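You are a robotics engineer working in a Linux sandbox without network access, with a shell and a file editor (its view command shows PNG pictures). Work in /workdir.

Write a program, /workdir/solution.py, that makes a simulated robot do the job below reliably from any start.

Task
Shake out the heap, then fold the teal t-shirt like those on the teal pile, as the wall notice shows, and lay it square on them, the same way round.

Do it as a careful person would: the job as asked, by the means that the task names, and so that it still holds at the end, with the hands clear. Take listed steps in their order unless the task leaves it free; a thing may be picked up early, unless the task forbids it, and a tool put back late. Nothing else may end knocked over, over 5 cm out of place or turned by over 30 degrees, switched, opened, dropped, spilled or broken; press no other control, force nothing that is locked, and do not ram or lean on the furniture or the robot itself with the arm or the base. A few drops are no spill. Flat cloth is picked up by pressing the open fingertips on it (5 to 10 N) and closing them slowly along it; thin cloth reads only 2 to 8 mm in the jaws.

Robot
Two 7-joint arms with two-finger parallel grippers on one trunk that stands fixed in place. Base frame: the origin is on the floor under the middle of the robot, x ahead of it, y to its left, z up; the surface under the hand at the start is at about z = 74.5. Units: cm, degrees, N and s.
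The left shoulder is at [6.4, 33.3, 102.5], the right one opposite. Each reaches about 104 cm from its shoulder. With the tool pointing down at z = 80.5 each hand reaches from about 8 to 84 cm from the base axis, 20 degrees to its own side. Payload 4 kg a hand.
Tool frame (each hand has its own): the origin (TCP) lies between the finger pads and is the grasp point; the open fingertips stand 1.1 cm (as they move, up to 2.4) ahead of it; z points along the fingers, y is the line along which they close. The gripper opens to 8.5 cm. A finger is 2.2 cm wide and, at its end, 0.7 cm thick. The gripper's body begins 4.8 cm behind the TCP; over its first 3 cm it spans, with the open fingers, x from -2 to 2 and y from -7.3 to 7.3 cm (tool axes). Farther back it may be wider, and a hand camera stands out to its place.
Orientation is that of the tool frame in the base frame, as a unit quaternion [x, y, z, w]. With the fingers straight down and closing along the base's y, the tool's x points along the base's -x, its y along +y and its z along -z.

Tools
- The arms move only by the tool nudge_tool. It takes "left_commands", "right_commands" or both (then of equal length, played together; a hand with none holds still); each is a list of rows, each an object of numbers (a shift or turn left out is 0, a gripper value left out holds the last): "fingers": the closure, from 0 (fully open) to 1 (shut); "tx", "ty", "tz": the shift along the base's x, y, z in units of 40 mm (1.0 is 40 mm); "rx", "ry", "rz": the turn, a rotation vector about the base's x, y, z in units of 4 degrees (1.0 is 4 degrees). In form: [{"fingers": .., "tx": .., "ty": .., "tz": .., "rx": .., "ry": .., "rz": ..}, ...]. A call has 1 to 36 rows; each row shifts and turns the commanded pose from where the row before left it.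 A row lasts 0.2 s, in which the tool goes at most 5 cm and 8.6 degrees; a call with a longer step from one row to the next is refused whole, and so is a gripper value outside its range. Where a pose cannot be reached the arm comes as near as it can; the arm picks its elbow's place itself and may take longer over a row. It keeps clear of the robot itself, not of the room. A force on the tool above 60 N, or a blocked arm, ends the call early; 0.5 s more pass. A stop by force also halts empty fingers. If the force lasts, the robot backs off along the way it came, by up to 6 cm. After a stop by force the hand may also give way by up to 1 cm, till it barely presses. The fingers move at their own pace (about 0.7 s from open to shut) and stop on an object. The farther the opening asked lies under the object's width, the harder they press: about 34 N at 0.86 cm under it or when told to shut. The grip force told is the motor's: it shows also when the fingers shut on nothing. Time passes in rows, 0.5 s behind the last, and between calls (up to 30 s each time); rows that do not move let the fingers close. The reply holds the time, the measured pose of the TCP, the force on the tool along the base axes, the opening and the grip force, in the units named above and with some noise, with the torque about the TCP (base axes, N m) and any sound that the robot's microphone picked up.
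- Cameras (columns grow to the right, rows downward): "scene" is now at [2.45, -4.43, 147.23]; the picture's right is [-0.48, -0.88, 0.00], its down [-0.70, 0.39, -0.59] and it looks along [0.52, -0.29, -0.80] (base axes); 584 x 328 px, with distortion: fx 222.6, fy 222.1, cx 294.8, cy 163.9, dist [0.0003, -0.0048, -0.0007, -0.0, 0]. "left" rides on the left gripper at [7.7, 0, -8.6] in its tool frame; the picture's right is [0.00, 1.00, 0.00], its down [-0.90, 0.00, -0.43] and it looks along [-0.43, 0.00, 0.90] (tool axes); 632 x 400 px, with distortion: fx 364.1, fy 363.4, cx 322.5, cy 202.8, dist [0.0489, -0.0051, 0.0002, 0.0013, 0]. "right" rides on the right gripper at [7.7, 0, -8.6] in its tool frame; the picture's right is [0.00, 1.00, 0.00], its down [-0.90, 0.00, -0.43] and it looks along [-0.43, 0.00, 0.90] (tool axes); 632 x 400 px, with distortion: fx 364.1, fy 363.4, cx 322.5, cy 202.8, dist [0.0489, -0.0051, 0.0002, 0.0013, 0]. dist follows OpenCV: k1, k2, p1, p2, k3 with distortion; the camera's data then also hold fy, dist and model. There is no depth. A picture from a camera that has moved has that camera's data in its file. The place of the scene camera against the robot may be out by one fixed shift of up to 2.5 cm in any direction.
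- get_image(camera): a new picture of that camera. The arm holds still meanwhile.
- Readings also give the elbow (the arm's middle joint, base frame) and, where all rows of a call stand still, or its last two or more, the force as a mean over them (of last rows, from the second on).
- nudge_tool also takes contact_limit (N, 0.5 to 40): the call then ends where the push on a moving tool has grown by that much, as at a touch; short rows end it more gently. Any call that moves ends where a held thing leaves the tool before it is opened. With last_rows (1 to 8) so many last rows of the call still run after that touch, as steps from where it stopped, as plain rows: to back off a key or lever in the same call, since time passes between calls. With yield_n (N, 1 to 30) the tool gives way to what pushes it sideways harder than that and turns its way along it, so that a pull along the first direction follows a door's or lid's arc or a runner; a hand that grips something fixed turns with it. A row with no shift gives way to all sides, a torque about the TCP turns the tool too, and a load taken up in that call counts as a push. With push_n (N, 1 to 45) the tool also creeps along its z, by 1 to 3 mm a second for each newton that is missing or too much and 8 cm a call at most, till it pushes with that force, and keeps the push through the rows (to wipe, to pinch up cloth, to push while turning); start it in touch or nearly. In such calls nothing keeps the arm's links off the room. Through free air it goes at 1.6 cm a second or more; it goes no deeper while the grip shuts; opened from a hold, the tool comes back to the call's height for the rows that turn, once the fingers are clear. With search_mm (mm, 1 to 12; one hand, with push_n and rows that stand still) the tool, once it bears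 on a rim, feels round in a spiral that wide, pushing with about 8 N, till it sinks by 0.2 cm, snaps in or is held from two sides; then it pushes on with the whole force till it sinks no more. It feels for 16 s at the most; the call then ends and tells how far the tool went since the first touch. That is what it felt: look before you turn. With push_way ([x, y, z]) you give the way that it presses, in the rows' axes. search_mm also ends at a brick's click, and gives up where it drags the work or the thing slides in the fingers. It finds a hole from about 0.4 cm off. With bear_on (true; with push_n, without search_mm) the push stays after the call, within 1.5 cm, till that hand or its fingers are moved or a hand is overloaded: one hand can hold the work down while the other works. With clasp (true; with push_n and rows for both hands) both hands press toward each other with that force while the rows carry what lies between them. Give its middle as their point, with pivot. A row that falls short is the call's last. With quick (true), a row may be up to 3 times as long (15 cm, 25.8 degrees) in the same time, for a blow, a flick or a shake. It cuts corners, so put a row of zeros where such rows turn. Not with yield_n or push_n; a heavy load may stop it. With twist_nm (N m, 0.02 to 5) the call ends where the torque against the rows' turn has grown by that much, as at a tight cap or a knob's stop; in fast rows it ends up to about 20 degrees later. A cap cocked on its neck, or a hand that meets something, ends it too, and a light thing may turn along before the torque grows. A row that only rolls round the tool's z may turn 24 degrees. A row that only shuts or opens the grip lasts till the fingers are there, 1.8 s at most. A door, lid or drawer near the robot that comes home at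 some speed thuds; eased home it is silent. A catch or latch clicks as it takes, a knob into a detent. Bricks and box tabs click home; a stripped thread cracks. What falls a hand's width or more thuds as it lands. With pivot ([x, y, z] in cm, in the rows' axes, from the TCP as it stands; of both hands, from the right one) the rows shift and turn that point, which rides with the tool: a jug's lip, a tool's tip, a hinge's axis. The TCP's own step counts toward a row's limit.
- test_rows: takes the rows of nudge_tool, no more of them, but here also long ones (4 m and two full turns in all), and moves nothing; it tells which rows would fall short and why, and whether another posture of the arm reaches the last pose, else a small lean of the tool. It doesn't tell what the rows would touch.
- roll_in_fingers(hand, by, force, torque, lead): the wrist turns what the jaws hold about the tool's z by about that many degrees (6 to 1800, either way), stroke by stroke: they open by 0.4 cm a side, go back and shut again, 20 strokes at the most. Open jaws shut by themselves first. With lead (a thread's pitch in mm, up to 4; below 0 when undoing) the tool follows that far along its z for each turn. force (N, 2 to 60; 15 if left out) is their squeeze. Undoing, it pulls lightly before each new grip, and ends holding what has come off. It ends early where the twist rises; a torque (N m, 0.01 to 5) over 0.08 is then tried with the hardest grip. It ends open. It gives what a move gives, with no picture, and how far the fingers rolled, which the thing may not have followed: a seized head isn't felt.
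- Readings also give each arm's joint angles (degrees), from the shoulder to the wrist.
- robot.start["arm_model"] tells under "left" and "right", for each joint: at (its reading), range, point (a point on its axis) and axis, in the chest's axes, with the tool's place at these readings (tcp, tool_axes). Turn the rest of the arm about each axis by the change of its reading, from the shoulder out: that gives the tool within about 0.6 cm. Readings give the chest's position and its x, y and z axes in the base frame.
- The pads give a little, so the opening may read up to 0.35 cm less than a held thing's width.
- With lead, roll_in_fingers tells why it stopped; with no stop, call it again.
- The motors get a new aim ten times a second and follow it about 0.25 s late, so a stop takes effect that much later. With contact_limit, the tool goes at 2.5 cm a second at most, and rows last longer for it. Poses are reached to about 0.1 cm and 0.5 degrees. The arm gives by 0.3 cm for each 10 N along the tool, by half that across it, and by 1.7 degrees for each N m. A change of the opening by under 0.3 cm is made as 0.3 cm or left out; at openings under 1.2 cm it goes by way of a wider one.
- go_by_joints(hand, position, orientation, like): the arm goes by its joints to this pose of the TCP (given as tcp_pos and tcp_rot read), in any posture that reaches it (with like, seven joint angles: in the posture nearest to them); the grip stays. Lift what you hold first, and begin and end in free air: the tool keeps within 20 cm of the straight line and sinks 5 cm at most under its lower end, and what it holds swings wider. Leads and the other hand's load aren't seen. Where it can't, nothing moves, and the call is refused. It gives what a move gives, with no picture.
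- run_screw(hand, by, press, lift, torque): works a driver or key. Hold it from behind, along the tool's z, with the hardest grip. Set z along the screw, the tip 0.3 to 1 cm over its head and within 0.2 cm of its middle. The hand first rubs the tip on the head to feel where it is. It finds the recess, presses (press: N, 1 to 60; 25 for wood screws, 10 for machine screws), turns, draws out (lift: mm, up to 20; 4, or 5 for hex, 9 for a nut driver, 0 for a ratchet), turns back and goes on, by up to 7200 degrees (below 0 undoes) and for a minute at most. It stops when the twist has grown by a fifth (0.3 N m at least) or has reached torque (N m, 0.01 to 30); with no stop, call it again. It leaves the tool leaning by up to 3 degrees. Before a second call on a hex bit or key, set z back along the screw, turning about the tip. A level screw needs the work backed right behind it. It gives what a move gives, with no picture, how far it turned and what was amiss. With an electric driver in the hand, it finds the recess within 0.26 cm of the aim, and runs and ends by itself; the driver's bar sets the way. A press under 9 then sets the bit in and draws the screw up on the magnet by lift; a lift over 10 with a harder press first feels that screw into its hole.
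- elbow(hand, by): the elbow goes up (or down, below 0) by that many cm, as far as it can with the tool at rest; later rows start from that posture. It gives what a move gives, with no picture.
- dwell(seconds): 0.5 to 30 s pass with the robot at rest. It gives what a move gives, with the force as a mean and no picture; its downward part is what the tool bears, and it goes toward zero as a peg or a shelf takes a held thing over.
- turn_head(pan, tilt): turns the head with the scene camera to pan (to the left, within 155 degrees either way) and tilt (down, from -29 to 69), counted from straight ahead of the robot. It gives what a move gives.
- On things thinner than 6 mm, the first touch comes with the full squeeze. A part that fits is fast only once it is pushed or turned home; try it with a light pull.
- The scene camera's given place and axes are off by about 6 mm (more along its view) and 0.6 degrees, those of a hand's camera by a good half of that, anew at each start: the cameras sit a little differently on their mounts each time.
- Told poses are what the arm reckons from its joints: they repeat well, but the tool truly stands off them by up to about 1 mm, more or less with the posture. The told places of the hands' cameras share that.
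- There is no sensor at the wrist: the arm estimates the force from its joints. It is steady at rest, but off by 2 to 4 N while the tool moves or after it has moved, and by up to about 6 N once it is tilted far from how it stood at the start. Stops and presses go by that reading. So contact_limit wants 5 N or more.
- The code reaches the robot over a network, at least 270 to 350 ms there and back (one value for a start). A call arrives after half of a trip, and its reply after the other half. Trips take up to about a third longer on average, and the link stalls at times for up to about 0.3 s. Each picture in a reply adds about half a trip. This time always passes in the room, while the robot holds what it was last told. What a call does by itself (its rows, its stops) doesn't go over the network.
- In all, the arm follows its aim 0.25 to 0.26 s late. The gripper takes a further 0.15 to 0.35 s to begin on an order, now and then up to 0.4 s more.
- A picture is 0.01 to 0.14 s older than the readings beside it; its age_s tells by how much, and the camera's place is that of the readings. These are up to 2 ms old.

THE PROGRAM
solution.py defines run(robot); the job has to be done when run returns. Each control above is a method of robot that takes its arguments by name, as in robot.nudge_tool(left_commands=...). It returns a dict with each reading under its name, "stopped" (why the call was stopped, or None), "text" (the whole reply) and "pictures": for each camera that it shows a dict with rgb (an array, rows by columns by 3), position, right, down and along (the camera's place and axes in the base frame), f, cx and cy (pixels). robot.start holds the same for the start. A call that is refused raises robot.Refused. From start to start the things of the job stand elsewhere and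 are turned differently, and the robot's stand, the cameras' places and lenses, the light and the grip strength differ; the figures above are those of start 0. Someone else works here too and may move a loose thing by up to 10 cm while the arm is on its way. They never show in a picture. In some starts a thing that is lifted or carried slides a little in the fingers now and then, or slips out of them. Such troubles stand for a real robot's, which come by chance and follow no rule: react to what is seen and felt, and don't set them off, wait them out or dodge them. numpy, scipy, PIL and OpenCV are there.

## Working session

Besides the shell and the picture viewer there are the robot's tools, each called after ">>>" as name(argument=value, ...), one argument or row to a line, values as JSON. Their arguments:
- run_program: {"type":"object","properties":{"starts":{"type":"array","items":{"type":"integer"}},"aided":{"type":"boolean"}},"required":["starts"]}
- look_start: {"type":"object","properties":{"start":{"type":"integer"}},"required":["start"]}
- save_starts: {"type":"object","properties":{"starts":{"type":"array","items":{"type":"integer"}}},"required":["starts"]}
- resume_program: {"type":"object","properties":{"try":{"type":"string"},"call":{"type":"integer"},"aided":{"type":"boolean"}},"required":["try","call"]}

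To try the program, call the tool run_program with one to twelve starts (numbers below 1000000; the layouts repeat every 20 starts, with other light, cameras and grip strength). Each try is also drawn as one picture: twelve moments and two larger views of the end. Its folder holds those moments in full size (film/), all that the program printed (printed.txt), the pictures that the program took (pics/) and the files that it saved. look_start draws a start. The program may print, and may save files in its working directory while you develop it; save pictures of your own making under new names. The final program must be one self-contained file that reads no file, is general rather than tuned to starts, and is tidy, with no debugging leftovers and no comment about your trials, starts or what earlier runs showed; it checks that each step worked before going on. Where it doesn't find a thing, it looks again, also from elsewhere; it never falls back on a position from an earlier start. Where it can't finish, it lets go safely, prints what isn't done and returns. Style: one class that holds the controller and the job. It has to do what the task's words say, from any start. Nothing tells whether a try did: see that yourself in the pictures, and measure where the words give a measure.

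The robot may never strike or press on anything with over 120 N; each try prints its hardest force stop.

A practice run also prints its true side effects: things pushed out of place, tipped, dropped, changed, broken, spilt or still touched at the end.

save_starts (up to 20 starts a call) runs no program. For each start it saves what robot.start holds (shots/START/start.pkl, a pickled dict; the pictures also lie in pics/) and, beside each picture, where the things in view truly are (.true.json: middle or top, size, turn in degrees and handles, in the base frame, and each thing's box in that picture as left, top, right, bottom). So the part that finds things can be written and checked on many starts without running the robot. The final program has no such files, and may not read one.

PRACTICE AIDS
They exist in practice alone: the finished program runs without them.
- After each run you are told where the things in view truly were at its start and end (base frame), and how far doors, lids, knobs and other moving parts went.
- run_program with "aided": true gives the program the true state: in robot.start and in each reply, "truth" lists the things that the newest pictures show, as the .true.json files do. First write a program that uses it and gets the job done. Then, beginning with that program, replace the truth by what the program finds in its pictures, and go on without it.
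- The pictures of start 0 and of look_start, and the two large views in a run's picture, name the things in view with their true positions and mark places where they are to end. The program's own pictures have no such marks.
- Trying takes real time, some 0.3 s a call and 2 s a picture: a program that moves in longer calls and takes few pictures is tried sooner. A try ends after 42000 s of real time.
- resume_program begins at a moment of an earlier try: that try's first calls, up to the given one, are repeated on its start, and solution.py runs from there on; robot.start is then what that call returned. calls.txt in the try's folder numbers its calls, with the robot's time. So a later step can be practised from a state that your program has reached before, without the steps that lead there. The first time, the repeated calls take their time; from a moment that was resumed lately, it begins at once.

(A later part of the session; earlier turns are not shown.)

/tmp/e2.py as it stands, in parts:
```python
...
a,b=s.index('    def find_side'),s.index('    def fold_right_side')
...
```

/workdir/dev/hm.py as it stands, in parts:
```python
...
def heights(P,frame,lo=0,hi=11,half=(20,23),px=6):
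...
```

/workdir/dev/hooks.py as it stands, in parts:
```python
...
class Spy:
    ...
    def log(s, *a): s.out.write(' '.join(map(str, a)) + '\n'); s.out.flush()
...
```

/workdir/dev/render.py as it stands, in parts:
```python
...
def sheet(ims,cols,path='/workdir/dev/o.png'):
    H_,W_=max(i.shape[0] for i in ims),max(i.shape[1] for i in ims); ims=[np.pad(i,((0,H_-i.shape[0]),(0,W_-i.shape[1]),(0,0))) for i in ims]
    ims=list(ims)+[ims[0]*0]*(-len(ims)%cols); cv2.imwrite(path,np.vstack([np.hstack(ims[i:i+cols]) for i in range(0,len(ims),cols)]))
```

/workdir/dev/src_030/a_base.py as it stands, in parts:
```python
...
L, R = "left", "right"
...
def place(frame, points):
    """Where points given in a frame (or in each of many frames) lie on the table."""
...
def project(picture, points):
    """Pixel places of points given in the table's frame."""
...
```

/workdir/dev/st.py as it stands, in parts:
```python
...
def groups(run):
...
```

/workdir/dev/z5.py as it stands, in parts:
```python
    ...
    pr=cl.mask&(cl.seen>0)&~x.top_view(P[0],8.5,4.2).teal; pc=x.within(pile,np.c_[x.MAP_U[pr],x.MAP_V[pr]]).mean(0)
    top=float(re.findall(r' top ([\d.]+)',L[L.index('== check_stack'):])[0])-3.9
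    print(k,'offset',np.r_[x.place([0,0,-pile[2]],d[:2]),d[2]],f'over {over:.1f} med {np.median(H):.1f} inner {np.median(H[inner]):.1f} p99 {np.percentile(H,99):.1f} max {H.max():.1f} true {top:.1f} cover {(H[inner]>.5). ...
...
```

```bash
cd /workdir/dev; for k in $(seq 52 63); do echo "--- $k $(sed -n 2p ../runs/030_start$k/log.txt | cut -c1-60)"; grep -E "wrong|LATE|ERROR|Not done|relief|PASS|FAIL|== (landed|squared|pat|patted)|fit square_up|side " ../runs/030_start$k/log.txt | cut -c1-150; done
```

```text
--- 52 {}
   fit lay_by_a_side [-15.9  23.8 -40.6] 0.86
   fit lay_by_a_side [39.1 40.3 70.6] 0.31
   fit find_side [ 2.8 52.1 -0.4] 0.98
   fit find_side [ 0.9 48.2 -4.5] 0.77
   fit find_side [ 0.2 48.2 -6.1] 0.81
   side -1 flat True printed 1 slack 2.2
   fit find_side [-17.5  52.5  -2.1] 0.99
   fit find_side [-17.1  53.2  -1.9] 0.83
   fit find_side [-17.8  53.3  -3. ] 0.78
   side 1 flat True printed 0 slack -0.7
   fold_line fold_right_side [-27.5  52.9  -3.9] 0.18
   fit find_side [-2.7 52.9 -4.1] 0.99
   fit find_side [-3.8 53.9 -3.6] 0.95
   fit find_side [-3.7 53.9 -3.2] 0.95
   side -1 flat True printed 0 slack -0.7
   fit find_side [-17.   51.2  -6.8] 0.97
   fit find_side [-15.6  51.3  -5.7] 0.91
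   fit find_side [-15.5  51.2  -5.8] 0.9
   side 1 flat True printed 0 slack -0.7
   fold_line fold_right_side [-27.8  52.4  -3.6] 0.25
== landed
   relief med 2.0 p99 4.1 cover 1.00 over 1.3 pile [ 9.2 73.3 10.7]
   FAIL part of it stands up
   fit square_up [ 9.1 74.1  9.3] 0.54
   fit square_up [ 9.1 74.1  9.2] 0.57
== squared
   relief med 1.9 p99 3.7 cover 1.00 over 1.3 pile [ 9.2 73.3 10.7]
   PASS
== pat [ 11.1 -10.3]
== patted
   relief med 1.7 p99 3.4 cover 1.00 over 1.2 pile [ 9.2 73.3 10.7]
   PASS
--- 53 {'CORNER': (1.7, 4.3)}
   fit lay_by_a_side [-18.4  21.2 -35.3] 0.9
   fit lay_by_a_side [42.8 59.2 79.8] 0.3
   fit find_side [ 4.8 51.2  3.8] 0.97
   fit find_side [-0.4 48.5 -2.8] 0.69
   fit find_side [-2.1 48.5 -4.4] 0.77
   side -1 flat False printed 9 slack 0.1
   fit find_side [-15.6  51.4  -2.2] 0.99
   fit find_side [-15.1  52.2  -1.8] 0.95
   fit find_side [-15.1  52.2  -2.2] 0.94
   side 1 flat True printed 2 slack -1.0
   fold_line fold_right_side [-29.9  52.   -5.2] 0.32
== landed
   relief med 1.6 p99 3.1 cover 1.00 over 0.6 pile [ 6.8 73.1 12.4]
   FAIL its collar is off the middle
   fit square_up [ 5.9 73.6 10.2] 0.31
   fit square_up [ 6.1 73.6 10.5] 0.35
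== squared
   relief med 1.6 p99 3.2 cover 0.98 over 0.2 pile [ 6.8 73.1 12.4]
   PASS
== pat [-10.1 -16.7]
== patted
   relief med 1.6 p99 3.2 cover 0.97 over 0.2 pile [ 6.8 73.1 12.4]
   PASS
--- 54 {'HEM_SHIFT': 0, 'SWEEP': 1.5}
   fit lay_by_a_side [-16.5  10.4 -24.9] 0.88
   fit lay_by_a_side [35.9 55.2 84.9] 0.19
   fit find_side [ 2.5 50.  -7.9] 0.86
   fit find_side [-11.2  40.4 -24. ] 0.63
   fit find_side [-12.5  40.5 -24.6] 0.62
   side -1 flat False printed 2 slack 7.2
   fit find_side [-17.   49.1  -4.6] 0.92
   fit find_side [-20.9  49.9  -9.7] 0.82
   fit find_side [-21.5  50.1 -10.1] 0.78
   side 1 flat False printed 0 slack 2.0
   fold_line fold_right_side [-27.1  49.9  -2.4] 0.33
   fit find_side [-0.5 53.5 -2.1] 0.92
   fit find_side [-0.  53.5 -1.4] 0.91
   fit find_side [-0.6 53.4 -2. ] 0.9
   side -1 flat True printed 0 slack 0.3
   fit find_side [-18.9  52.6  -9. ] 0.97
   fit find_side [-15.9  52.   -4.8] 0.93
   fit find_side [-16.5  52.1  -5.3] 0.93
   side 1 flat True printed 0 slack -1.5
   fold_line fold_right_side [-29.   54.2  -5.3] 0.36
== landed
   relief med 2.5 p99 5.0 cover 1.00 over 2.0 pile [ 8.6 73.1 12.6]
   FAIL part of it stands up
   fit square_up [ 9.7 73.3 11.9] 0.55
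   fit square_up [ 9.3 73.2 12. ] 0.6
== squared
   relief med 2.3 p99 4.9 cover 0.97 over 1.4 pile [ 8.6 73.1 12.6]
   FAIL part of it stands up
== pat [ 11.7 -15.3]
== patted
   relief med 2.2 p99 4.3 cover 0.97 over 1.7 pile [ 8.6 73.1 12.6]
   FAIL part of it stands up
A step went wrong (check stack: forced).
LATE
--- 55 {'HEM_SHIFT': 0, 'SWEEP': 1.5, 'CORNER': (1.7, 4.3)}
   fit lay_by_a_side [-16.1  23.8 -38.6] 0.73
   fit lay_by_a_side [41.1 49.8 85.4] 0.31
   fit find_side [ 2.  52.2 -3.8] 0.99
   fit find_side [ 2.9 46.7 -5.7] 0.81
   fit find_side [ 2.4 46.6 -5.4] 0.85
   side -1 flat True printed 0 slack 4.5
   fit find_side [-16.6  50.9  -4.6] 0.99
   fit find_side [-14.2  49.4  -1.4] 0.89
   fit find_side [-14.7  49.4  -2.1] 0.88
   side 1 flat True printed 0 slack 0.1
   fold_line fold_right_side [-28.9  51.9  -5.7] 0.44
== landed
   relief med 1.9 p99 4.0 cover 0.94 over 2.0 pile [ 7.9 73.4 12. ]
   FAIL it leaves part of the pile bare, part of it stands up
   fit square_up [ 8.8 74.4 10.8] 0.55
   fit square_up [ 8.7 74.2 11.3] 0.55
== squared
   relief med 1.9 p99 4.0 cover 0.98 over 1.7 pile [ 7.9 73.4 12. ]
   FAIL part of it stands up
== pat [ 12.7 -16.7]
== patted
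   relief med 2.0 p99 4.1 cover 0.98 over 1.6 pile [ 7.9 73.4 12. ]
   FAIL part of it stands up
--- 56 {}
   fit lay_by_a_side [-19.7  20.4 -33.8] 0.91
   fit lay_by_a_side [40.5 60.9 81. ] 0.28
   fit find_side [ 2.9 50.   1.7] 0.96
   fit find_side [ 2.6 44.8  1.3] 0.66
   fit find_side [ 1.9 44.7  1.1] 0.77
   side -1 flat False printed 0 slack 5.0
   fit find_side [-15.8  50.4  -2.1] 0.98
   fit find_side [-15.8  50.2  -1.1] 0.71
   fit find_side [-15.8  50.1  -2.8] 0.87
   side 1 flat True printed 0 slack -0.3
   fold_line fold_right_side [-30.1  50.9  -5.3] 0.64
   fit find_side [-2.2 53.4 -6.1] 0.99
   fit find_side [-13.3  49.6 -18.2] 0.52
   fit find_side [-15.   50.  -18.5] 0.57
   side -1 flat False printed 0 slack 1.7
   fit find_side [-16.8  53.1  -2. ] 0.98
   fit find_side [-16.7  52.7  -1.6] 0.62
   fit find_side [-16.1  52.5  -2.2] 0.61
   side 1 flat False printed 0 slack 0.2
   fold_line fold_right_side [-28.3  53.5  -2.9] 0.31
   fit find_side [-1.4 53.6 -3.1] 0.98
   fit find_side [ 0.9 54.5 -1.7] 0.6
   fit find_side [-0.5 54.1 -1.4] 0.53
A step went wrong (fold sides: the shirt does not lie open).
   fit lay_by_a_side [-24.7  29.9 -55.2] 0.57
   fit lay_by_a_side [18.6 26.2 41.6] 0.4
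   fit find_side [  1.9  47.8 -14.2] 0.99
   fit find_side [  2.1  48.7 -14.8] 0.83
   fit find_side [  1.4  48.8 -14.8] 0.93
   side -1 flat True printed 0 slack -1.2
   fit find_side [-19.3  52.7  -4.7] 0.9
   fit find_side [-19.7  53.2  -7. ] 0.84
   fit find_side [-19.8  53.1  -7.9] 0.84
   side 1 flat True printed 0 slack 0.5
   fold_line fold_right_side [-29.4  53.5  -5.2] 0.37
== landed
LATE
--- 57 {'CORNER': (1.7, 4.3)}
   fit lay_by_a_side [-17.6  21.7 -38.5] 0.87
   fit lay_by_a_side [41.8 51.9 90.4] 0.29
   fit find_side [ 0.7 48.8 -6.3] 0.99
   fit find_side [-0.2 45.7 -5.8] 0.72
   fit find_side [-1.3 45.7 -6.6] 0.8
   side -1 flat True printed 0 slack 3.4
   fit find_side [-15.9  51.5  -3.8] 1.0
   fit find_side [-14.7  51.2  -2. ] 0.95
   fit find_side [-14.8  51.2  -2.4] 0.97
   side 1 flat True printed 0 slack -0.5
   fold_line fold_right_side [-29.   52.3  -4.6] 0.34
== landed
   relief med 2.5 p99 4.3 cover 0.99 over 1.6 pile [ 8.2 74.4 14.3]
   PASS
   fit square_up [ 7.  74.5 14.1] 0.63
   fit square_up [ 7.6 74.6 13.4] 0.71
== squared
   relief med 2.6 p99 4.4 cover 1.00 over 0.7 pile [ 8.2 74.4 14.3]
   PASS
== pat [ 6.7 -3.9]
== patted
   relief med 2.5 p99 4.0 cover 1.00 over 0.7 pile [ 8.2 74.4 14.3]
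   PASS
A step went wrong (check stack: forced).
A step went wrong (spread by the ends: the shirt was not held by an end).
   fit lay_by_a_side [-39.3  34.5 -70.7] 0.4
   fit lay_by_a_side [19.4 21.3 44.9] 0.76
LATE
--- 58 {'HEM_SHIFT': 0, 'SWEEP': 1.5}
   fit lay_by_a_side [-20.3  26.  -43.6] 0.72
   fit lay_by_a_side [36.7 40.4 71.1] 0.29
   fit find_side [ 2.9 51.2  2.3] 0.96
   fit find_side [ 1.4 50.4  0.1] 0.81
   fit find_side [ 0.2 50.2 -0.8] 0.82
   side -1 flat True printed 0 slack -0.2
   fit find_side [-17.   51.3  -4.9] 0.99
   fit find_side [-18.6  53.2  -6.9] 0.84
   fit find_side [-18.3  53.2  -6.6] 0.96
   side 1 flat True printed 0 slack -0.8
   fold_line fold_right_side [-28.1  52.3  -3.6] 0.14
== landed
   relief med 2.0 p99 3.4 cover 0.99 over 1.2 pile [ 7.8 72.9 15.3]
   PASS
   fit square_up [ 8.7 73.3 16. ] 0.42
   fit square_up [ 8.1 73.  16.1] 0.43
== squared
   relief med 1.9 p99 3.2 cover 1.00 over 0.8 pile [ 7.8 72.9 15.3]
   PASS
== pat [ 2.5 -1.1]
== patted
   relief med 1.9 p99 3.1 cover 1.00 over 0.9 pile [ 7.8 72.9 15.3]
   PASS
--- 59 {'HEM_SHIFT': 0, 'SWEEP': 1.5, 'CORNER': (1.7, 4.3)}
   fit lay_by_a_side [-27.5  28.1 -43.5] 0.75
   fit lay_by_a_side [37.6 54.8 70.5] 0.34
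   fit find_side [ 5.3 49.6  4.6] 0.86
   fit find_side [ 7.2 48.1  6.4] 0.85
   fit find_side [ 6.2 47.9  5.9] 0.88
   side -1 flat True printed 0 slack 2.4
   fit find_side [-17.5  51.7  -4.7] 0.98
   fit find_side [-14.6  50.9  -2.8] 0.9
   fit find_side [-14.3  50.7  -3.6] 0.96
   side 1 flat True printed 0 slack -0.1
   fold_line fold_right_side [-28.6  52.6  -4.3] 0.24
== landed
   relief med 1.7 p99 3.8 cover 1.00 over 1.3 pile [ 7.5 73.3 12.7]
   FAIL part of it stands up
   fit square_up [ 6.9 74.  10.2] 0.27
   fit square_up [ 7.  73.9 10.3] 0.29
== squared
   relief med 1.9 p99 3.5 cover 0.95 over 1.4 pile [ 7.5 73.3 12.7]
   PASS
== pat [ 6.1 -6.5]
== patted
   relief med 1.9 p99 2.9 cover 0.98 over 1.4 pile [ 7.5 73.3 12.7]
   PASS
--- 60 {}
   fit lay_by_a_side [-18.4  21.3 -36.4] 0.88
   fit lay_by_a_side [40.7 53.8 92.9] 0.3
   fit find_side [ 5.1 47.5  0.3] 0.98
   fit find_side [ 1.7 41.7 -5.7] 0.59
   fit find_side [-0.2 41.4 -6.7] 0.63
   side -1 flat False printed 0 slack 3.4
   fit find_side [-17.8  51.   -4.3] 0.94
   fit find_side [-18.   49.2  -5.1] 0.85
   fit find_side [-18.6  49.3  -6.1] 0.89
   side 1 flat True printed 0 slack 2.2
   fold_line fold_right_side [-28.1  51.8  -3.1] 0.63
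== landed
   relief med 2.6 p99 4.3 cover 1.00 over 1.6 pile [ 7.9 71.3  8.8]
   PASS
   fit square_up [ 6.8 72.2  8.4] 0.5
   fit square_up [ 8.  71.4  8. ] 0.54
== squared
   relief med 2.5 p99 4.1 cover 1.00 over 1.3 pile [ 7.9 71.3  8.8]
   PASS
== pat [  6.3 -16.7]
== patted
   relief med 2.3 p99 4.0 cover 1.00 over 1.3 pile [ 7.9 71.3  8.8]
   PASS
A step went wrong (check stack: forced).
A step went wrong (spread by the ends: the shirt was not held by an end).
   fit lay_by_a_side [-37.2  33.9 -80.8] 0.63
   fit lay_by_a_side [33.4 27.  62.8] 0.45
LATE
--- 61 {'CORNER': (1.7, 4.3)}
   fit lay_by_a_side [-22.2  16.6 -35.7] 0.93
   fit lay_by_a_side [40.3 58.  85.3] 0.29
A step went wrong (fold sides: a move was stopped: stopped in row 4 (right hand): the arm was blocked; the commanded pose is now the measured one).
   fit lay_by_a_side [-35.3  18.6 -56.1] 0.66
   fit lay_by_a_side [22.7 26.4 60.2] 0.2
   fit find_side [22.4 52.5 -2. ] 0.23
   fit find_side [ -9.9  43.1 -31.9] 0.62
   fit find_side [-11.3  43.4 -32.2] 0.72
A step went wrong (fold sides: the shirt does not lie open).
   fit lay_by_a_side [-15.2  21.3 -30.5] 0.86
   fit lay_by_a_side [42.3 65.6 81.8] 0.33
   fit find_side [-0.3 46.3 -7.4] 0.96
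   fit find_side [ 3.1 41.7 -2.3] 0.6
   fit find_side [ 2.2 41.7 -2.5] 0.75
   side -1 flat False printed 98 slack 6.7
   fit find_side [-2.3 52.7 -2.8] 0.95
   fit find_side [-13.9  45.1 -19.3] 0.53
   fit find_side [-15.5  45.3 -18.9] 0.65
   side -1 flat False printed 0 slack 3.9
LATE
--- 62 {'HEM_SHIFT': 0, 'SWEEP': 1.5}
   fit lay_by_a_side [-18.8  24.1 -36.8] 0.91
   fit lay_by_a_side [41.9 57.9 73.1] 0.31
   fit find_side [ 2.9 51.4  1.5] 0.97
   fit find_side [ 1.4 50.5 -0.1] 0.92
   fit find_side [ 1.1 50.4 -0.1] 0.95
   side -1 flat True printed 0 slack 0.2
   fit find_side [-16.6  50.9  -3.6] 0.98
   fit find_side [-15.7  51.5  -3.5] 0.92
   fit find_side [-15.5  51.5  -3.6] 0.9
   side 1 flat True printed 0 slack -0.8
   fold_line fold_right_side [-29.1  51.7  -2.7] 0.55
== landed
   relief med 2.3 p99 4.3 cover 1.00 over 1.6 pile [ 8.3 73.5 11.3]
   FAIL part of it stands up
   fit square_up [ 8.9 74.1  8. ] 0.64
   fit square_up [ 8.8 73.9  9.2] 0.69
== squared
   relief med 2.3 p99 5.5 cover 1.00 over 1.6 pile [ 8.3 73.5 11.3]
   FAIL part of it stands up
== pat [ 9.5 16.7]
== patted
   relief med 2.2 p99 4.6 cover 1.00 over 1.6 pile [ 8.3 73.5 11.3]
   FAIL part of it stands up
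--- 63 {'HEM_SHIFT': 0, 'SWEEP': 1.5, 'CORNER': (1.7, 4.3)}
   fit lay_by_a_side [-18.2  24.1 -37.6] 0.81
   fit lay_by_a_side [40.  54.  90.1] 0.36
   fit find_side [ 3.4 52.3 -1.7] 0.99
   fit find_side [ 3.7 51.8  0.2] 0.75
   fit find_side [ 4.2 51.9  1.1] 0.68
   side -1 flat False printed 0 slack 1.3
   fit find_side [-17.   51.2  -5. ] 0.99
   fit find_side [-16.   51.8  -4.4] 0.94
   fit find_side [-15.6  51.7  -4.3] 0.98
   side 1 flat True printed 0 slack -0.9
   fold_line fold_right_side [-28.9  52.2  -3.9] 0.4
== landed
   relief med 2.5 p99 4.0 cover 1.00 over 2.1 pile [ 7.7 73.  13. ]
   PASS
   fit square_up [ 8.1 73.6  9.6] 0.35
   fit square_up [ 8.  73.4 10.4] 0.36
== squared
   relief med 2.3 p99 4.0 cover 0.99 over 2.1 pile [ 7.7 73.  13. ]
   PASS
== pat [  8.1 -16.7]
== patted
   relief med 2.5 p99 4.1 cover 0.99 over 2.1 pile [ 7.7 73.  13. ]
   PASS
A step went wrong (check stack: forced).
   fit lay_by_a_side [-18.6  16.9 -52.9] 0.63
   fit lay_by_a_side [31.  21.7 55.7] 0.35
   fit find_side [ 8.5 67.2  0.7] 0.29
   fit find_side [ 7.6 44.9 -9.5] 0.58
   fit find_side [ 7.4 44.9 -9.5] 0.7
A step went wrong (fold sides: the shirt does not lie open).
LATE
```

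```bash
cd /workdir/dev; cat t1.py | cut -c1-260; cat st.py | cut -c1-260; cat hm.py | cut -c1-260
```

```text
"""t1.py FILTER runs: top views of the looks; FILTER = step, or after:step"""
from st import *
def looks(run):
    fs=sorted(f for f in glob.glob(f'/workdir/runs/{run}/pics/*.png') if not os.path.basename(f).startswith('000'))
    out=[];k=0;step=prev=None;cur=None
    for l in open(f'/workdir/runs/{run}/log.txt'):
        if l.startswith('== '): prev=step; step=l.split()[1]; cur=None
        elif re.match(r'#\d+ pic',l):
            if k>=len(fs): break
            n=os.path.basename(fs[k])[:-4];k+=1
            if cur is None: cur=types.SimpleNamespace(step=step,prev=prev,pics=[],fits=[],truth=None,grips=[],run=run,call=int(l[1:].split()[0])); out.append(cur)
            cur.pics.append(n)
            if ' shirt ' in l: cur.truth=np.array(eval(l.split(' shirt ')[1].split(' neck')[0]))
        elif l.startswith(('   fit','   box','   fold_line')):
            if out: out[-1].fits.append(l.strip()); cur=None
        elif l.startswith('   grips'):
            if out and not out[-1].grips: out[-1].grips+= [g[1] for g in eval(l[9:])]
            cur=None
        elif 'pinch' in l or 'push' in l: cur=None
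    return out
if __name__=='__main__':
    flt=sys.argv[1]; ims=[]
    for r in sys.argv[2:]:
        r=os.path.basename(r.rstrip('/'))
        for g in looks(r):
            if flt in (g.step,f'after:{g.prev}'):
                F=frames(g); pts=[]
                if g.step=='find_side' and len(F)>=2:
                    side=1 if g.prev=='fold_left_side' else -1; pts=[x.place(F[0],x.flank(side)[0])[::2],x.place(F[1],x.sleeve(side)[0])[::2]]
                if g.truth is not None: pts.append(g.truth[:,:2])
                ims.append(draw(view(g),eval(os.environ.get('BOX','(-48,42,40,121)')),pts,sc=float(os.environ.get('SC',1)),label=f"{r[9:]}#{g.call} "+' '.join(f.split()[-1] for f in g.fits[:3])))
    sheet(ims[int(os.environ.get('A',0)):int(os.environ.get('B',20))],int(os.environ.get('C',5))); print(len(ims))
"""st.py: groups of pictures per step.  groups(run) -> list of (step, attempt, [file numbers], lines)"""
from v2 import *
import re
def groups(run):
    fs=sorted(f for f in glob.glob(f'/workdir/runs/{run}/pics/*.png') if not os.path.basename(f).startswith('000'))
    out=[];k=0;step=None;att=0;cur=None
    for l in open(f'/workdir/runs/{run}/log.txt'):
        if l.startswith('== '):
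            step=l.split()[1]; cur=None
            if step=='hang_and_shake': att+=1
        elif re.match(r'#\d+ pic',l):
            if k>=len(fs): break
            n=os.path.basename(fs[k])[:-4];k+=1
            if cur is None: cur=types.SimpleNamespace(step=step,att=att,pics=[],fits=[],lines=[],grips=[],run=run); out.append(cur)
            cur.pics.append(n); cur.lines.append(l)
        elif l.startswith('   fit') or l.startswith('   box'):
            if out: out[-1].fits.append(l.strip())
        elif l.startswith('   grips'):
            if out: out[-1].grips+= [g[1] for g in eval(l[9:])]
            cur=None
        elif 'pinch' in l or 'push' in l: cur=None
    return out
def view(g,h=.4): return x.merged([x.top_view(pic(g.run,n),8.5,h) for n in g.pics if 'scene' not in n])
def frames(g): return [np.array(re.search(r'\[([^\]]*)\]',f).group(1).split(),float) for f in g.fits]
from st import *
from scipy import ndimage as nd
def heights(P,frame,lo=0,hi=11,half=(20,23),px=6):
    a,b=np.meshgrid(np.arange(-half[0],half[0],1/px),np.arange(half[1],-half[1],-1/px)); uv=x.place(frame,np.dstack([a,b]))
    G=[]
    for p in P:
        g=np.log(p['rgb'].astype(np.float32).sum(2)+10); g=cv2.GaussianBlur(g,(0,0),.7)-cv2.GaussianBlur(g,(0,0),4); G.append(g)
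    zs=np.arange(lo,hi,.15); C=[]
    bl=lambda z:cv2.GaussianBlur(z,(0,0),px*.7)
    for z in zs:
        W=[]
        for p,g in zip(P,G):
            c,r=(t.astype(np.float32) for t in x.project(p,np.dstack([uv,0*a+z]))); W.append(cv2.remap(g,c,r,cv2.INTER_LINEAR))
        s=0;n=0
        for i in range(len(W)):
            for j in range(i):
                s=s+bl(W[i]*W[j])/np.sqrt(bl(W[i]**2)*bl(W[j]**2)+1e-10); n+=1
        C.append(s/n)
    C=np.array(C); C=nd.gaussian_filter(C,(1,2,2)); H=nd.median_filter(zs[C.argmax(0)],7)
    c,r=(t.astype(np.float32) for t in x.project(P[0],np.dstack([uv,nd.gaussian_filter(H,3)]))); rgb=cv2.remap(P[0]['rgb'],c,r,cv2.INTER_LINEAR)
    return H,(255*(rgb/255)**.75).astype(np.uint8),C.max(0)
def show(H,rgb,base,half=(20,23),px=6,label=''):
    im=cv2.applyColorMap(np.clip((H-base)/6*255,0,255).astype(np.uint8),cv2.COLORMAP_JET)[...,::-1].copy()
    for i in range(20,H.shape[0],30):
        for j in range(12,H.shape[1]-15,27): cv2.putText(im,f'{H[i,j+8]-base:.1f}',(j,i+3),0,.3,(0,0,0))
    for m in (im,rgb): cv2.rectangle(m,(int((half[0]-14.3)*px),int((half[1]-18.6)*px)),(int((half[0]+14.3)*px),int((half[1]+18.6)*px)),(255,255,255))
    cv2.putText(rgb,label,(3,12),0,.45,(200,0,0))
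    return [cv2.resize(m,None,fx=float(os.environ.get('SC',1.5)),fy=float(os.environ.get('SC',1.5)),interpolation=cv2.INTER_CUBIC) for m in (rgb,im)]
if __name__=='__main__':
    ims=[]
    for r in sys.argv[1:]:
        ST=os.environ.get('ST','check_stack'); g=[g for g in groups(r) if g.step==ST][-1]
        L=open(f'/workdir/runs/{r}/log.txt').read(); i=L.rindex('== '+ST); L=L[:i+3]+L[i+3:].split('== ')[0]
        fr=np.array(re.findall(r' pile \[([^\]]*)\]',L)[-1].split(),float)
        H,rgb,q=heights([pic(r,n) for n in g.pics if 'right' in n][:3],fr); ims+=show(H,rgb,3.9,label=r)
    sheet(ims,int(os.environ.get('C',4)))
```

```bash
cd /workdir/dev; cat > z6.py <<'EOF'
"""z6.py STEP runs: zoomed stack (first attempt) with the true pile outline, and its heights"""
from hm import *
from z2 import rect
ST=sys.argv[1]; ims=[]; hs=[]
for k in sys.argv[2:]:
    r=k if '_' in k else f'030_start{k}'; L=open(f'/workdir/runs/{r}/log.txt').read()
    G=[g for g in groups(r) if g.step==ST]
    if not G: continue
    g=G[0]; i=L.index('== '+ST+'\n'); j=L.find('== ',i+3); seg=L[:j if j>0 else None]
    fr=np.array([m for m in re.findall(r' pic .* pile \[([^\]]*)\]',seg)][-1].split(),float); top=float(re.findall(r' top ([\d.]+)',seg)[-1])-3.9
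    P=[pic(r,n) for n in g.pics if 'right' in n][-3:]
    H,rgb,q=heights(P,fr,half=(18,22),px=6); a,b=np.meshgrid(np.arange(-18,18,1/9),np.arange(22,-22,-1/9)); Hs=cv2.resize(nd.gaussian_filter(H,3),a.shape[::-1])
    c,w=(t.astype(np.float32) for t in x.project(P[0],np.dstack([x.place(fr,np.dstack([a,b])),Hs]))); im=cv2.remap(P[0]['rgb'].astype(np.float32),c,w,cv2.INTER_CUBIC)
    teal=im[...,1]>im[...,0]*1.3; im=(150*(im/np.median(im[...,1][teal])).clip(0,9)**1.8).clip(0,255).astype(np.uint8)
    h=cv2.resize(cv2.applyColorMap(np.clip((H-3.9)/6*255,0,255).astype(np.uint8),cv2.COLORMAP_JET)[...,::-1],a.shape[::-1])
    for m in (im,h): cv2.rectangle(m,(int(3.7*9),int(3.4*9)),(int(32.3*9),int(40.6*9)),(255,0,0) if m is im else (255,255,255))
    cv2.putText(im,f'{k} top {top:.1f}',(3,14),0,.5,(200,0,0)); ims.append(im); hs.append(h)
sheet(ims+hs,len(ims))
EOF
python3 z6.py squared 52 53 54 55 57; cp o.png o1.png; python3 z6.py squared 58 59 60 62 63; cp o.png o2.png
```

```text
(no output)
```

View /workdir/dev/o1.png

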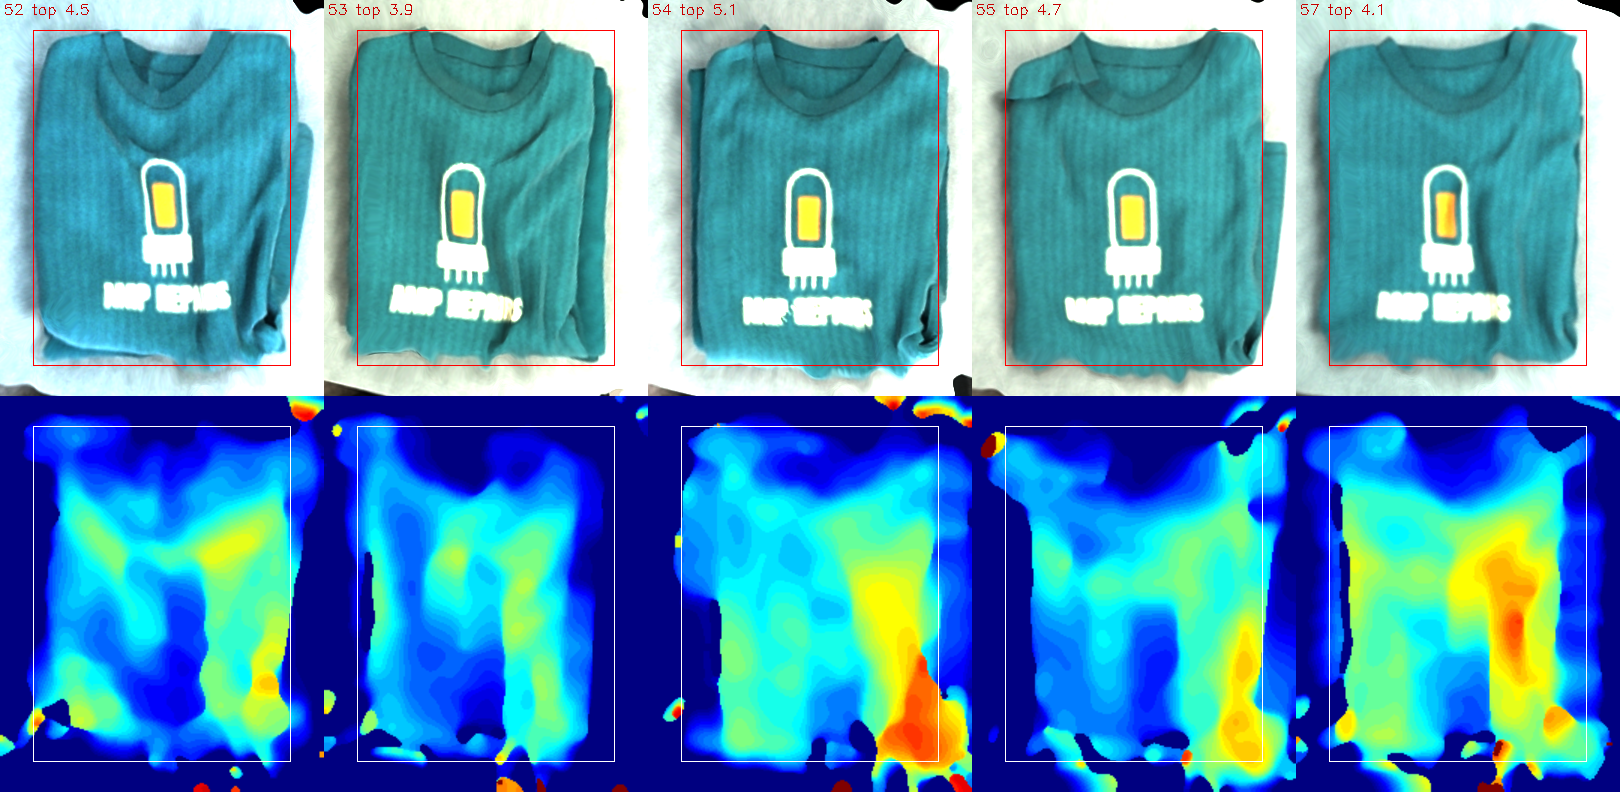

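View /workdir/dev/o2.png

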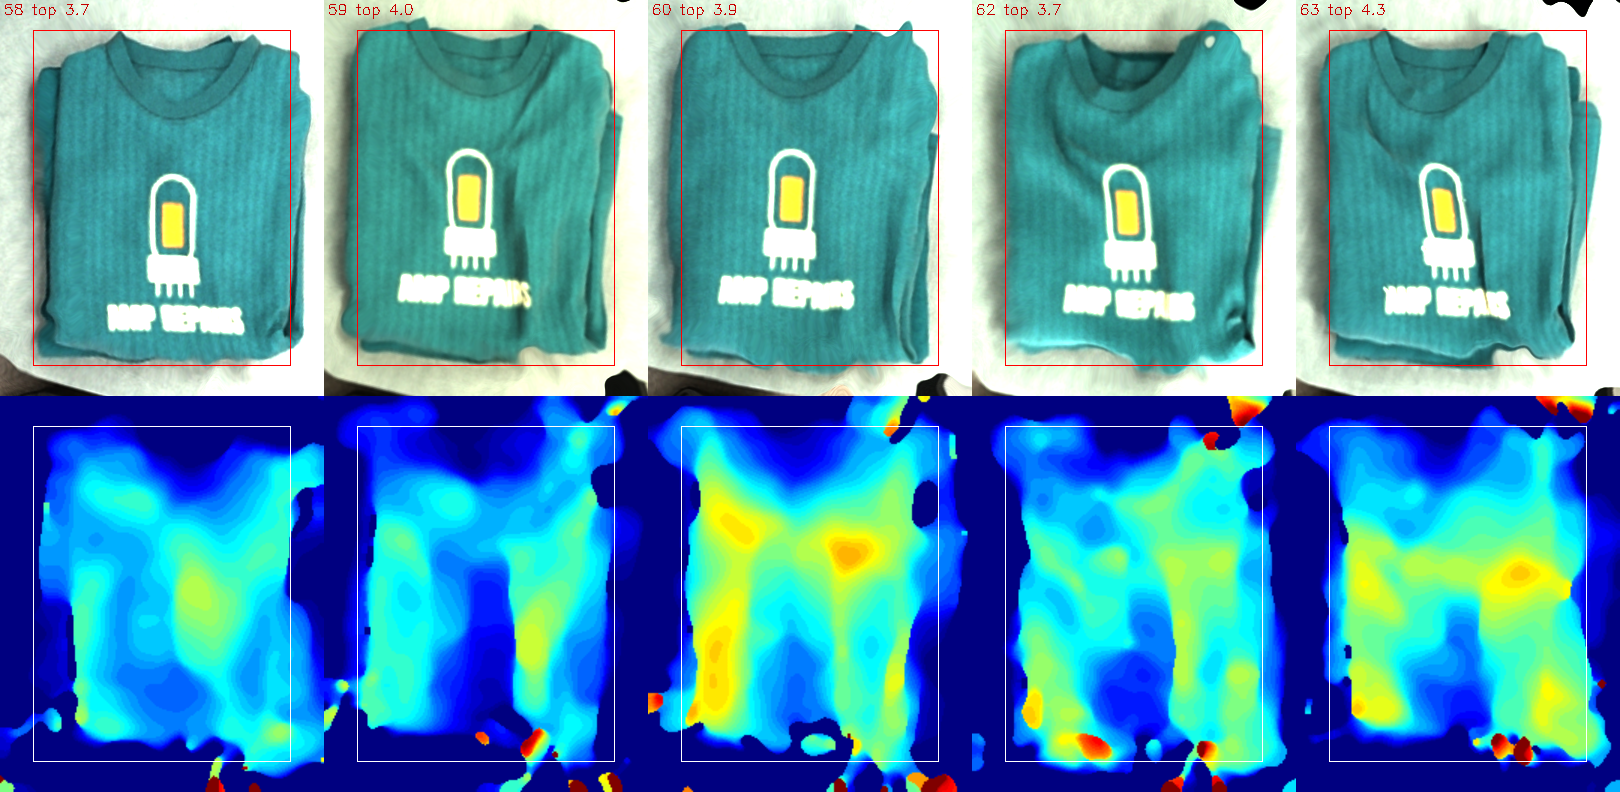

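```bash
cd /workdir; ls runs | head -20 | tr '\n' ' '; ls runs/001_start0/pics runs/002_start0/pics | tr '\n' ' '; ls dev/*.png *.png 2>/dev/null | tr '\n' ' '; grep -n -i "notice" -r start0/*.json start0/pics/*.json shots/0/pics/*.true.json 2>/dev/null | cut -c1-300 | head
```

```text
002_start1 003_start0 004_start0 005_start0 005_start1 005_start10 005_start11 005_start2 005_start3 005_start4 005_start5 005_start6 005_start7 005_start8 005_start9 006_start0 007_start0 008_start0 009_start0 010_start0 dev/a.png dev/a123.png dev/a456.png dev/b.png dev/b123.png dev/b456.png dev/o.png dev/o1.png dev/o2.png dev/o3.png dev/o_hm.png dev/ox1.png dev/ox2.png dev/r.png dev/s.png ls: cannot access 'runs/001_start0/pics': No such file or directory
ls: cannot access 'runs/002_start0/pics': No such file or directory
```

```bash
cd /workdir/dev; grep -n -B12 -A8 "the arm was blocked" ../runs/030_start61/log.txt | cut -c1-260 | head -50
```

```text
30-#21[61.9|2325] look<lay_by_a_side(22) L[-34.   59.6  19.6] F[ 1  2 -2] g0.83 q37,43,-7,75,13,20,-10 R[31.4 69.3 20.8] F[-2 -2  1] g0.61 q-63,11,8,112,-18,44,34
31-#22[67.3|2730] look<lay_by_a_side(22) L[-34.  49.   4.] F[0 1 0] g0.83 q35,51,-8,78,12,32,-8 R[-2.  71.9 51. ] F[ 0 -2  1] g8.51 q-18,13,-8,52,12,96,-31
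32-#23 pic right shirt [[-34.0, 49.6, 4.2], [-8.9, 69.7, 0.4], [33.4, 57.6, 0.6], [-19.0, 79.8, 0.1]] neck [16.3 68.9  0.3] open 0.45 top 8.0
33-   fit lay_by_a_side [-22.2  16.6 -35.7] 0.93
34-   fit lay_by_a_side [40.3 58.  85.3] 0.29
35-   grips [('r', [-14.6, 76.8], [4.0, 9.0, 69.0])]
36-#24[72.7|3064] pinch<lay_by_a_side(14) R[-14.5  77.7  -0. ] F[-1 -2  9] g5.50 q-8,53,-3,79,16,44,-70
37-#25[75.3|3223] pinch<lay_by_a_side(8) R[-14.   77.4   1.4] F[-1 -1  0] g0.45
38-== lay_to_the_right
39-== find_side
40-#26[83.0|3628] look<find_side(33) L[-3.1 56.7 22. ] F[ 4 28  0] g0.83 q58,46,-12,60,16,39,-15 R[  5.1 103.5  23.8] F[ -6 -32   0] g0.38 q-43,41,-17,70,21,32,-19
41-#27[84.6|3702] look<find_side(33) L[ 3.  56.3 16.8] F[ 2 18  2] g0.83 q61,53,-14,54,15,42,-13 R[ 14.2 100.8  16.5] F[ -3 -19  13] g0.38 q-48,45,-15,68,19,42,-16
42:   ! stopped in row 4 (right hand): the arm was blocked; the commanded pose is now the measured one
43-== lay_aside
44-== let_go
45-#28[90.3|3944] let_go<lay_aside(14) L[-27.8  37.1  14.6] F[ 0  0 -1] g4.54 q35,32,-14,91,10,44,-2
46-#29[97.3|4261] lay_aside<attempt(26) R[-32.1  62.    6.1] F[-1  0  1] g0.38 q16,44,-4,87,28,37,-64
47-== let_go
48-#30[100.5|4359] let_go<attempt(8) L[-28.  38.  16.] F[ 0  0 -1] g4.54 R[-32.1  61.9  12. ] F[-1 -2  1] g4.48
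49:A step went wrong (fold sides: a move was stopped: stopped in row 4 (right hand): the arm was blocked; the commanded pose is now the measured one).
50-== clear_pile
51-#31[106.2|4371] look<view_pile(22) R[63.1 72.8 51. ] F[ 0 -3  0] g8.48 q-85,31,28,30,-29,96,52
52-#32 pic right shirt [[-22.5, 90.1, 1.4], [-5.2, 82.3, 1.2], [-27.5, 90.2, 0.1], [-31.7, 59.0, 1.1]] neck [-32.5  81.6   4.8] open 0.27 top 6.9
53-#33[110.2] joints right like[-100.   30.  -18.   30.   18.   96.   52.] q[-101.   32.  -23.   28.    8.   94.   42.] None
54-   fit find_pile [63.1 78.8 -0.3] 0.84
55-== return_pile
56-== hang_and_shake
57-#34[115.2|4394] look<find_heap(16) R[-9.8 69.  51. ] F[ 0 -3  2] g8.48 q-26,22,-48,47,36,103,-51
```

```bash
cd /workdir; ls runs/002_start1/pics runs/003_start0/pics runs/004_start0/pics | tr '\n' ' '; echo; for k in $(seq 52 63); do echo -n "$k: "; awk '/== lay_to_the_right/{f=1} f&&/^#/{print; n++; if(n>=1) exit}' runs/030_start$k/log.txt | sed 's/ q[-0-9,]*//g' | cut -c1-150; done; for k in $(seq 40 51); do echo -n "$k: "; awk '/== lay_to_the_right/{f=1} f&&/^#/{print; n++; if(n>=1) exit}' runs/029_start$k/log.txt | sed 's/ q[-0-9,]*//g' | cut -c1-150; done
```

```text
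runs/002_start1/pics: 000_left.json 000_left.png 000_right.json 000_right.png 000_scene.json 000_scene.png  runs/003_start0/pics: 000_left.json 000_left.png 000_right.json 000_right.png 000_scene.json 000_scene.png 003_right.json 003_right.png 006_right.json 006_right.png 009_right.json 009_right.png 011_scene.json 011_scene.png 013_scene.json 013_scene.png 015_scene.json 015_scene.png 017_scene.json 017_scene.png 019_scene.json 019_scene.png  runs/004_start0/pics: 000_left.json 000_left.png 000_right.json 000_right.png 000_scene.json 000_scene.png 005_right.json 005_right.png 008_right.json 008_right.png 009_scene.json 009_scene.png 011_right.json 011_right.png 014_right.json 014_right.png 017_right.json 017_right.png 025_scene.json 025_scene.png 029_scene.json 029_scene.png 031_scene.json 031_scene.png 
52: #26[79.9|3413] look<find_side(33) L[-2.8 55.3 20.9] F[ 0  1 -2] g0.53 R[  6.  104.8  24.3] F[-2  2 -2] g0.44
53: #24[77.2|3278] look<find_side(33) L[-2.9 55.3 20.9] F[0 3 1] g0.51 R[  5.8 104.9  24.2] F[ 2 -1 -1] g0.35
54: #24[77.0|3435] look<find_side(34) L[-2.9 56.1 21.5] F[ 2 13  1] g0.51 R[  5.5 104.3  24. ] F[ -1 -15   0] g0.40
55: #23[76.9|3385] look<find_side(33) L[-2.9 55.4 21. ] F[2 0 0] g0.61 R[  5.8 104.7  24.2] F[1 0 0] g0.49
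56: #26[82.4|3279] look<find_side(33) L[-3.  55.5 21.2] F[2 0 1] g0.35 R[  5.8 104.7  24.3] F[-3 -1  0] g0.20
57: #25[80.4|3487] look<find_side(33) L[-2.9 55.6 21.2] F[-1  6  3] g0.40 R[  5.8 104.6  24.2] F[-1 -4 -2] g0.36
58: #25[80.3|3363] look<find_side(33) L[-3.  55.4 20.9] F[-1  0  2] g0.56 R[  6.  104.8  24.2] F[-2  0  0] g0.48
59: #25[77.0|3704] look<find_side(33) L[ 0.  55.4 18.2] F[2 1 0] g0.65 R[  9.4 104.8  20.8] F[-1  0  0] g0.27
60: #24[78.1|3367] look<find_side(33) L[-2.9 55.8 21.4] F[2 9 4] g0.67 R[  5.7 104.5  24.2] F[ 0 -8 -1] g0.36
61: #26[83.0|3628] look<find_side(33) L[-3.1 56.7 22. ] F[ 4 28  0] g0.83 R[  5.1 103.5  23.8] F[ -6 -32   0] g0.38
62: #24[79.3|3272] look<find_side(33) L[-3.  55.4 20.9] F[ 1  1 -1] g0.61 R[  5.9 104.7  24.1] F[1 0 0] g0.48
63: #26[78.2|3495] look<find_side(33) L[-2.9 55.3 21. ] F[ 1  1 -2] g0.69 R[  6.1 104.7  24.1] F[-2  1  3] g0.69
40: #24[77.3|3885] look<find_side(33) L[-2.9 55.4 20.9] F[-2  0 -1] g0.55 R[  5.8 104.7  24.3] F[ 3 -2  0] g0.41
41: #22[72.3|4194] look<find_side(33) L[-2.9 55.8 21.4] F[ 2  6 -2] g0.61 R[  5.7 104.5  24.2] F[ -3 -10  -1] g0.32
42: #26[82.8|3989] look<find_side(33) L[-2.9 55.5 21.3] F[1 3 2] g0.53 R[  5.7 104.6  24.4] F[-4 -6  0] g0.34
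43: #25[82.6|4024] look<find_side(33) L[-3.  55.4 21. ] F[ 0 -1 -1] g0.36 R[  6.1 104.7  24.1] F[ 0 -4 -3] g0.65
44: #25[80.9|4035] look<find_side(33) L[-3.  55.6 21.3] F[1 2 0] g0.65 R[  5.9 104.7  24.4] F[-1 -2 -3] g0.36
45: #22[73.3|3699] look<find_side(33) L[-3.  55.4 21. ] F[-1  2  0] g0.56 R[  5.8 104.7  24.1] F[1 3 2] g0.49
46: #26[76.7|4237] look<find_side(33) L[-2.9 55.4 21. ] F[1 0 0] g0.48 R[  5.9 104.7  24.2] F[-1 -2  0] g0.54
47: #25[81.9|4053] look<find_side(33) L[-2.9 55.7 21.4] F[1 8 2] g0.36 R[  5.7 104.4  24.1] F[ 0 -5  1] g0.36
48: #22[70.7|3914] look<find_side(33) L[-2.9 55.5 21. ] F[3 0 1] g0.60 R[  5.8 104.7  24.2] F[0 1 0] g0.44
49: #24[78.6|4071] look<find_side(33) L[-2.8 55.3 20.8] F[-1  1  1] g0.46 R[  5.9 104.7  24.1] F[ 0  0 -3] g0.27
50: #47[150.8|7282] look<find_side(34) L[-2.9 55.7 21.3] F[0 6 1] g0.50 R[  5.9 104.7  24.2] F[ 0 -6  0] g0.32
51: #23[71.6|3774] look<find_side(33) L[-2.9 55.3 20.9] F[-4 -1 -1] g0.39 R[  6.  104.7  24. ] F[-1  0 -2] g0.39
```

```bash
cd /workdir; python3 - <<'EOF'
import cv2,numpy as np
ims=[cv2.imread(f'runs/004_start0/pics/{n}_right.png') for n in ('005','008','011','014','017')]+[cv2.imread('runs/003_start0/pics/009_right.png')]
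cv2.imwrite('dev/o.png',np.vstack([np.hstack(ims[:3]),np.hstack(ims[3:])]))
EOF
```

```text
(no output)
```

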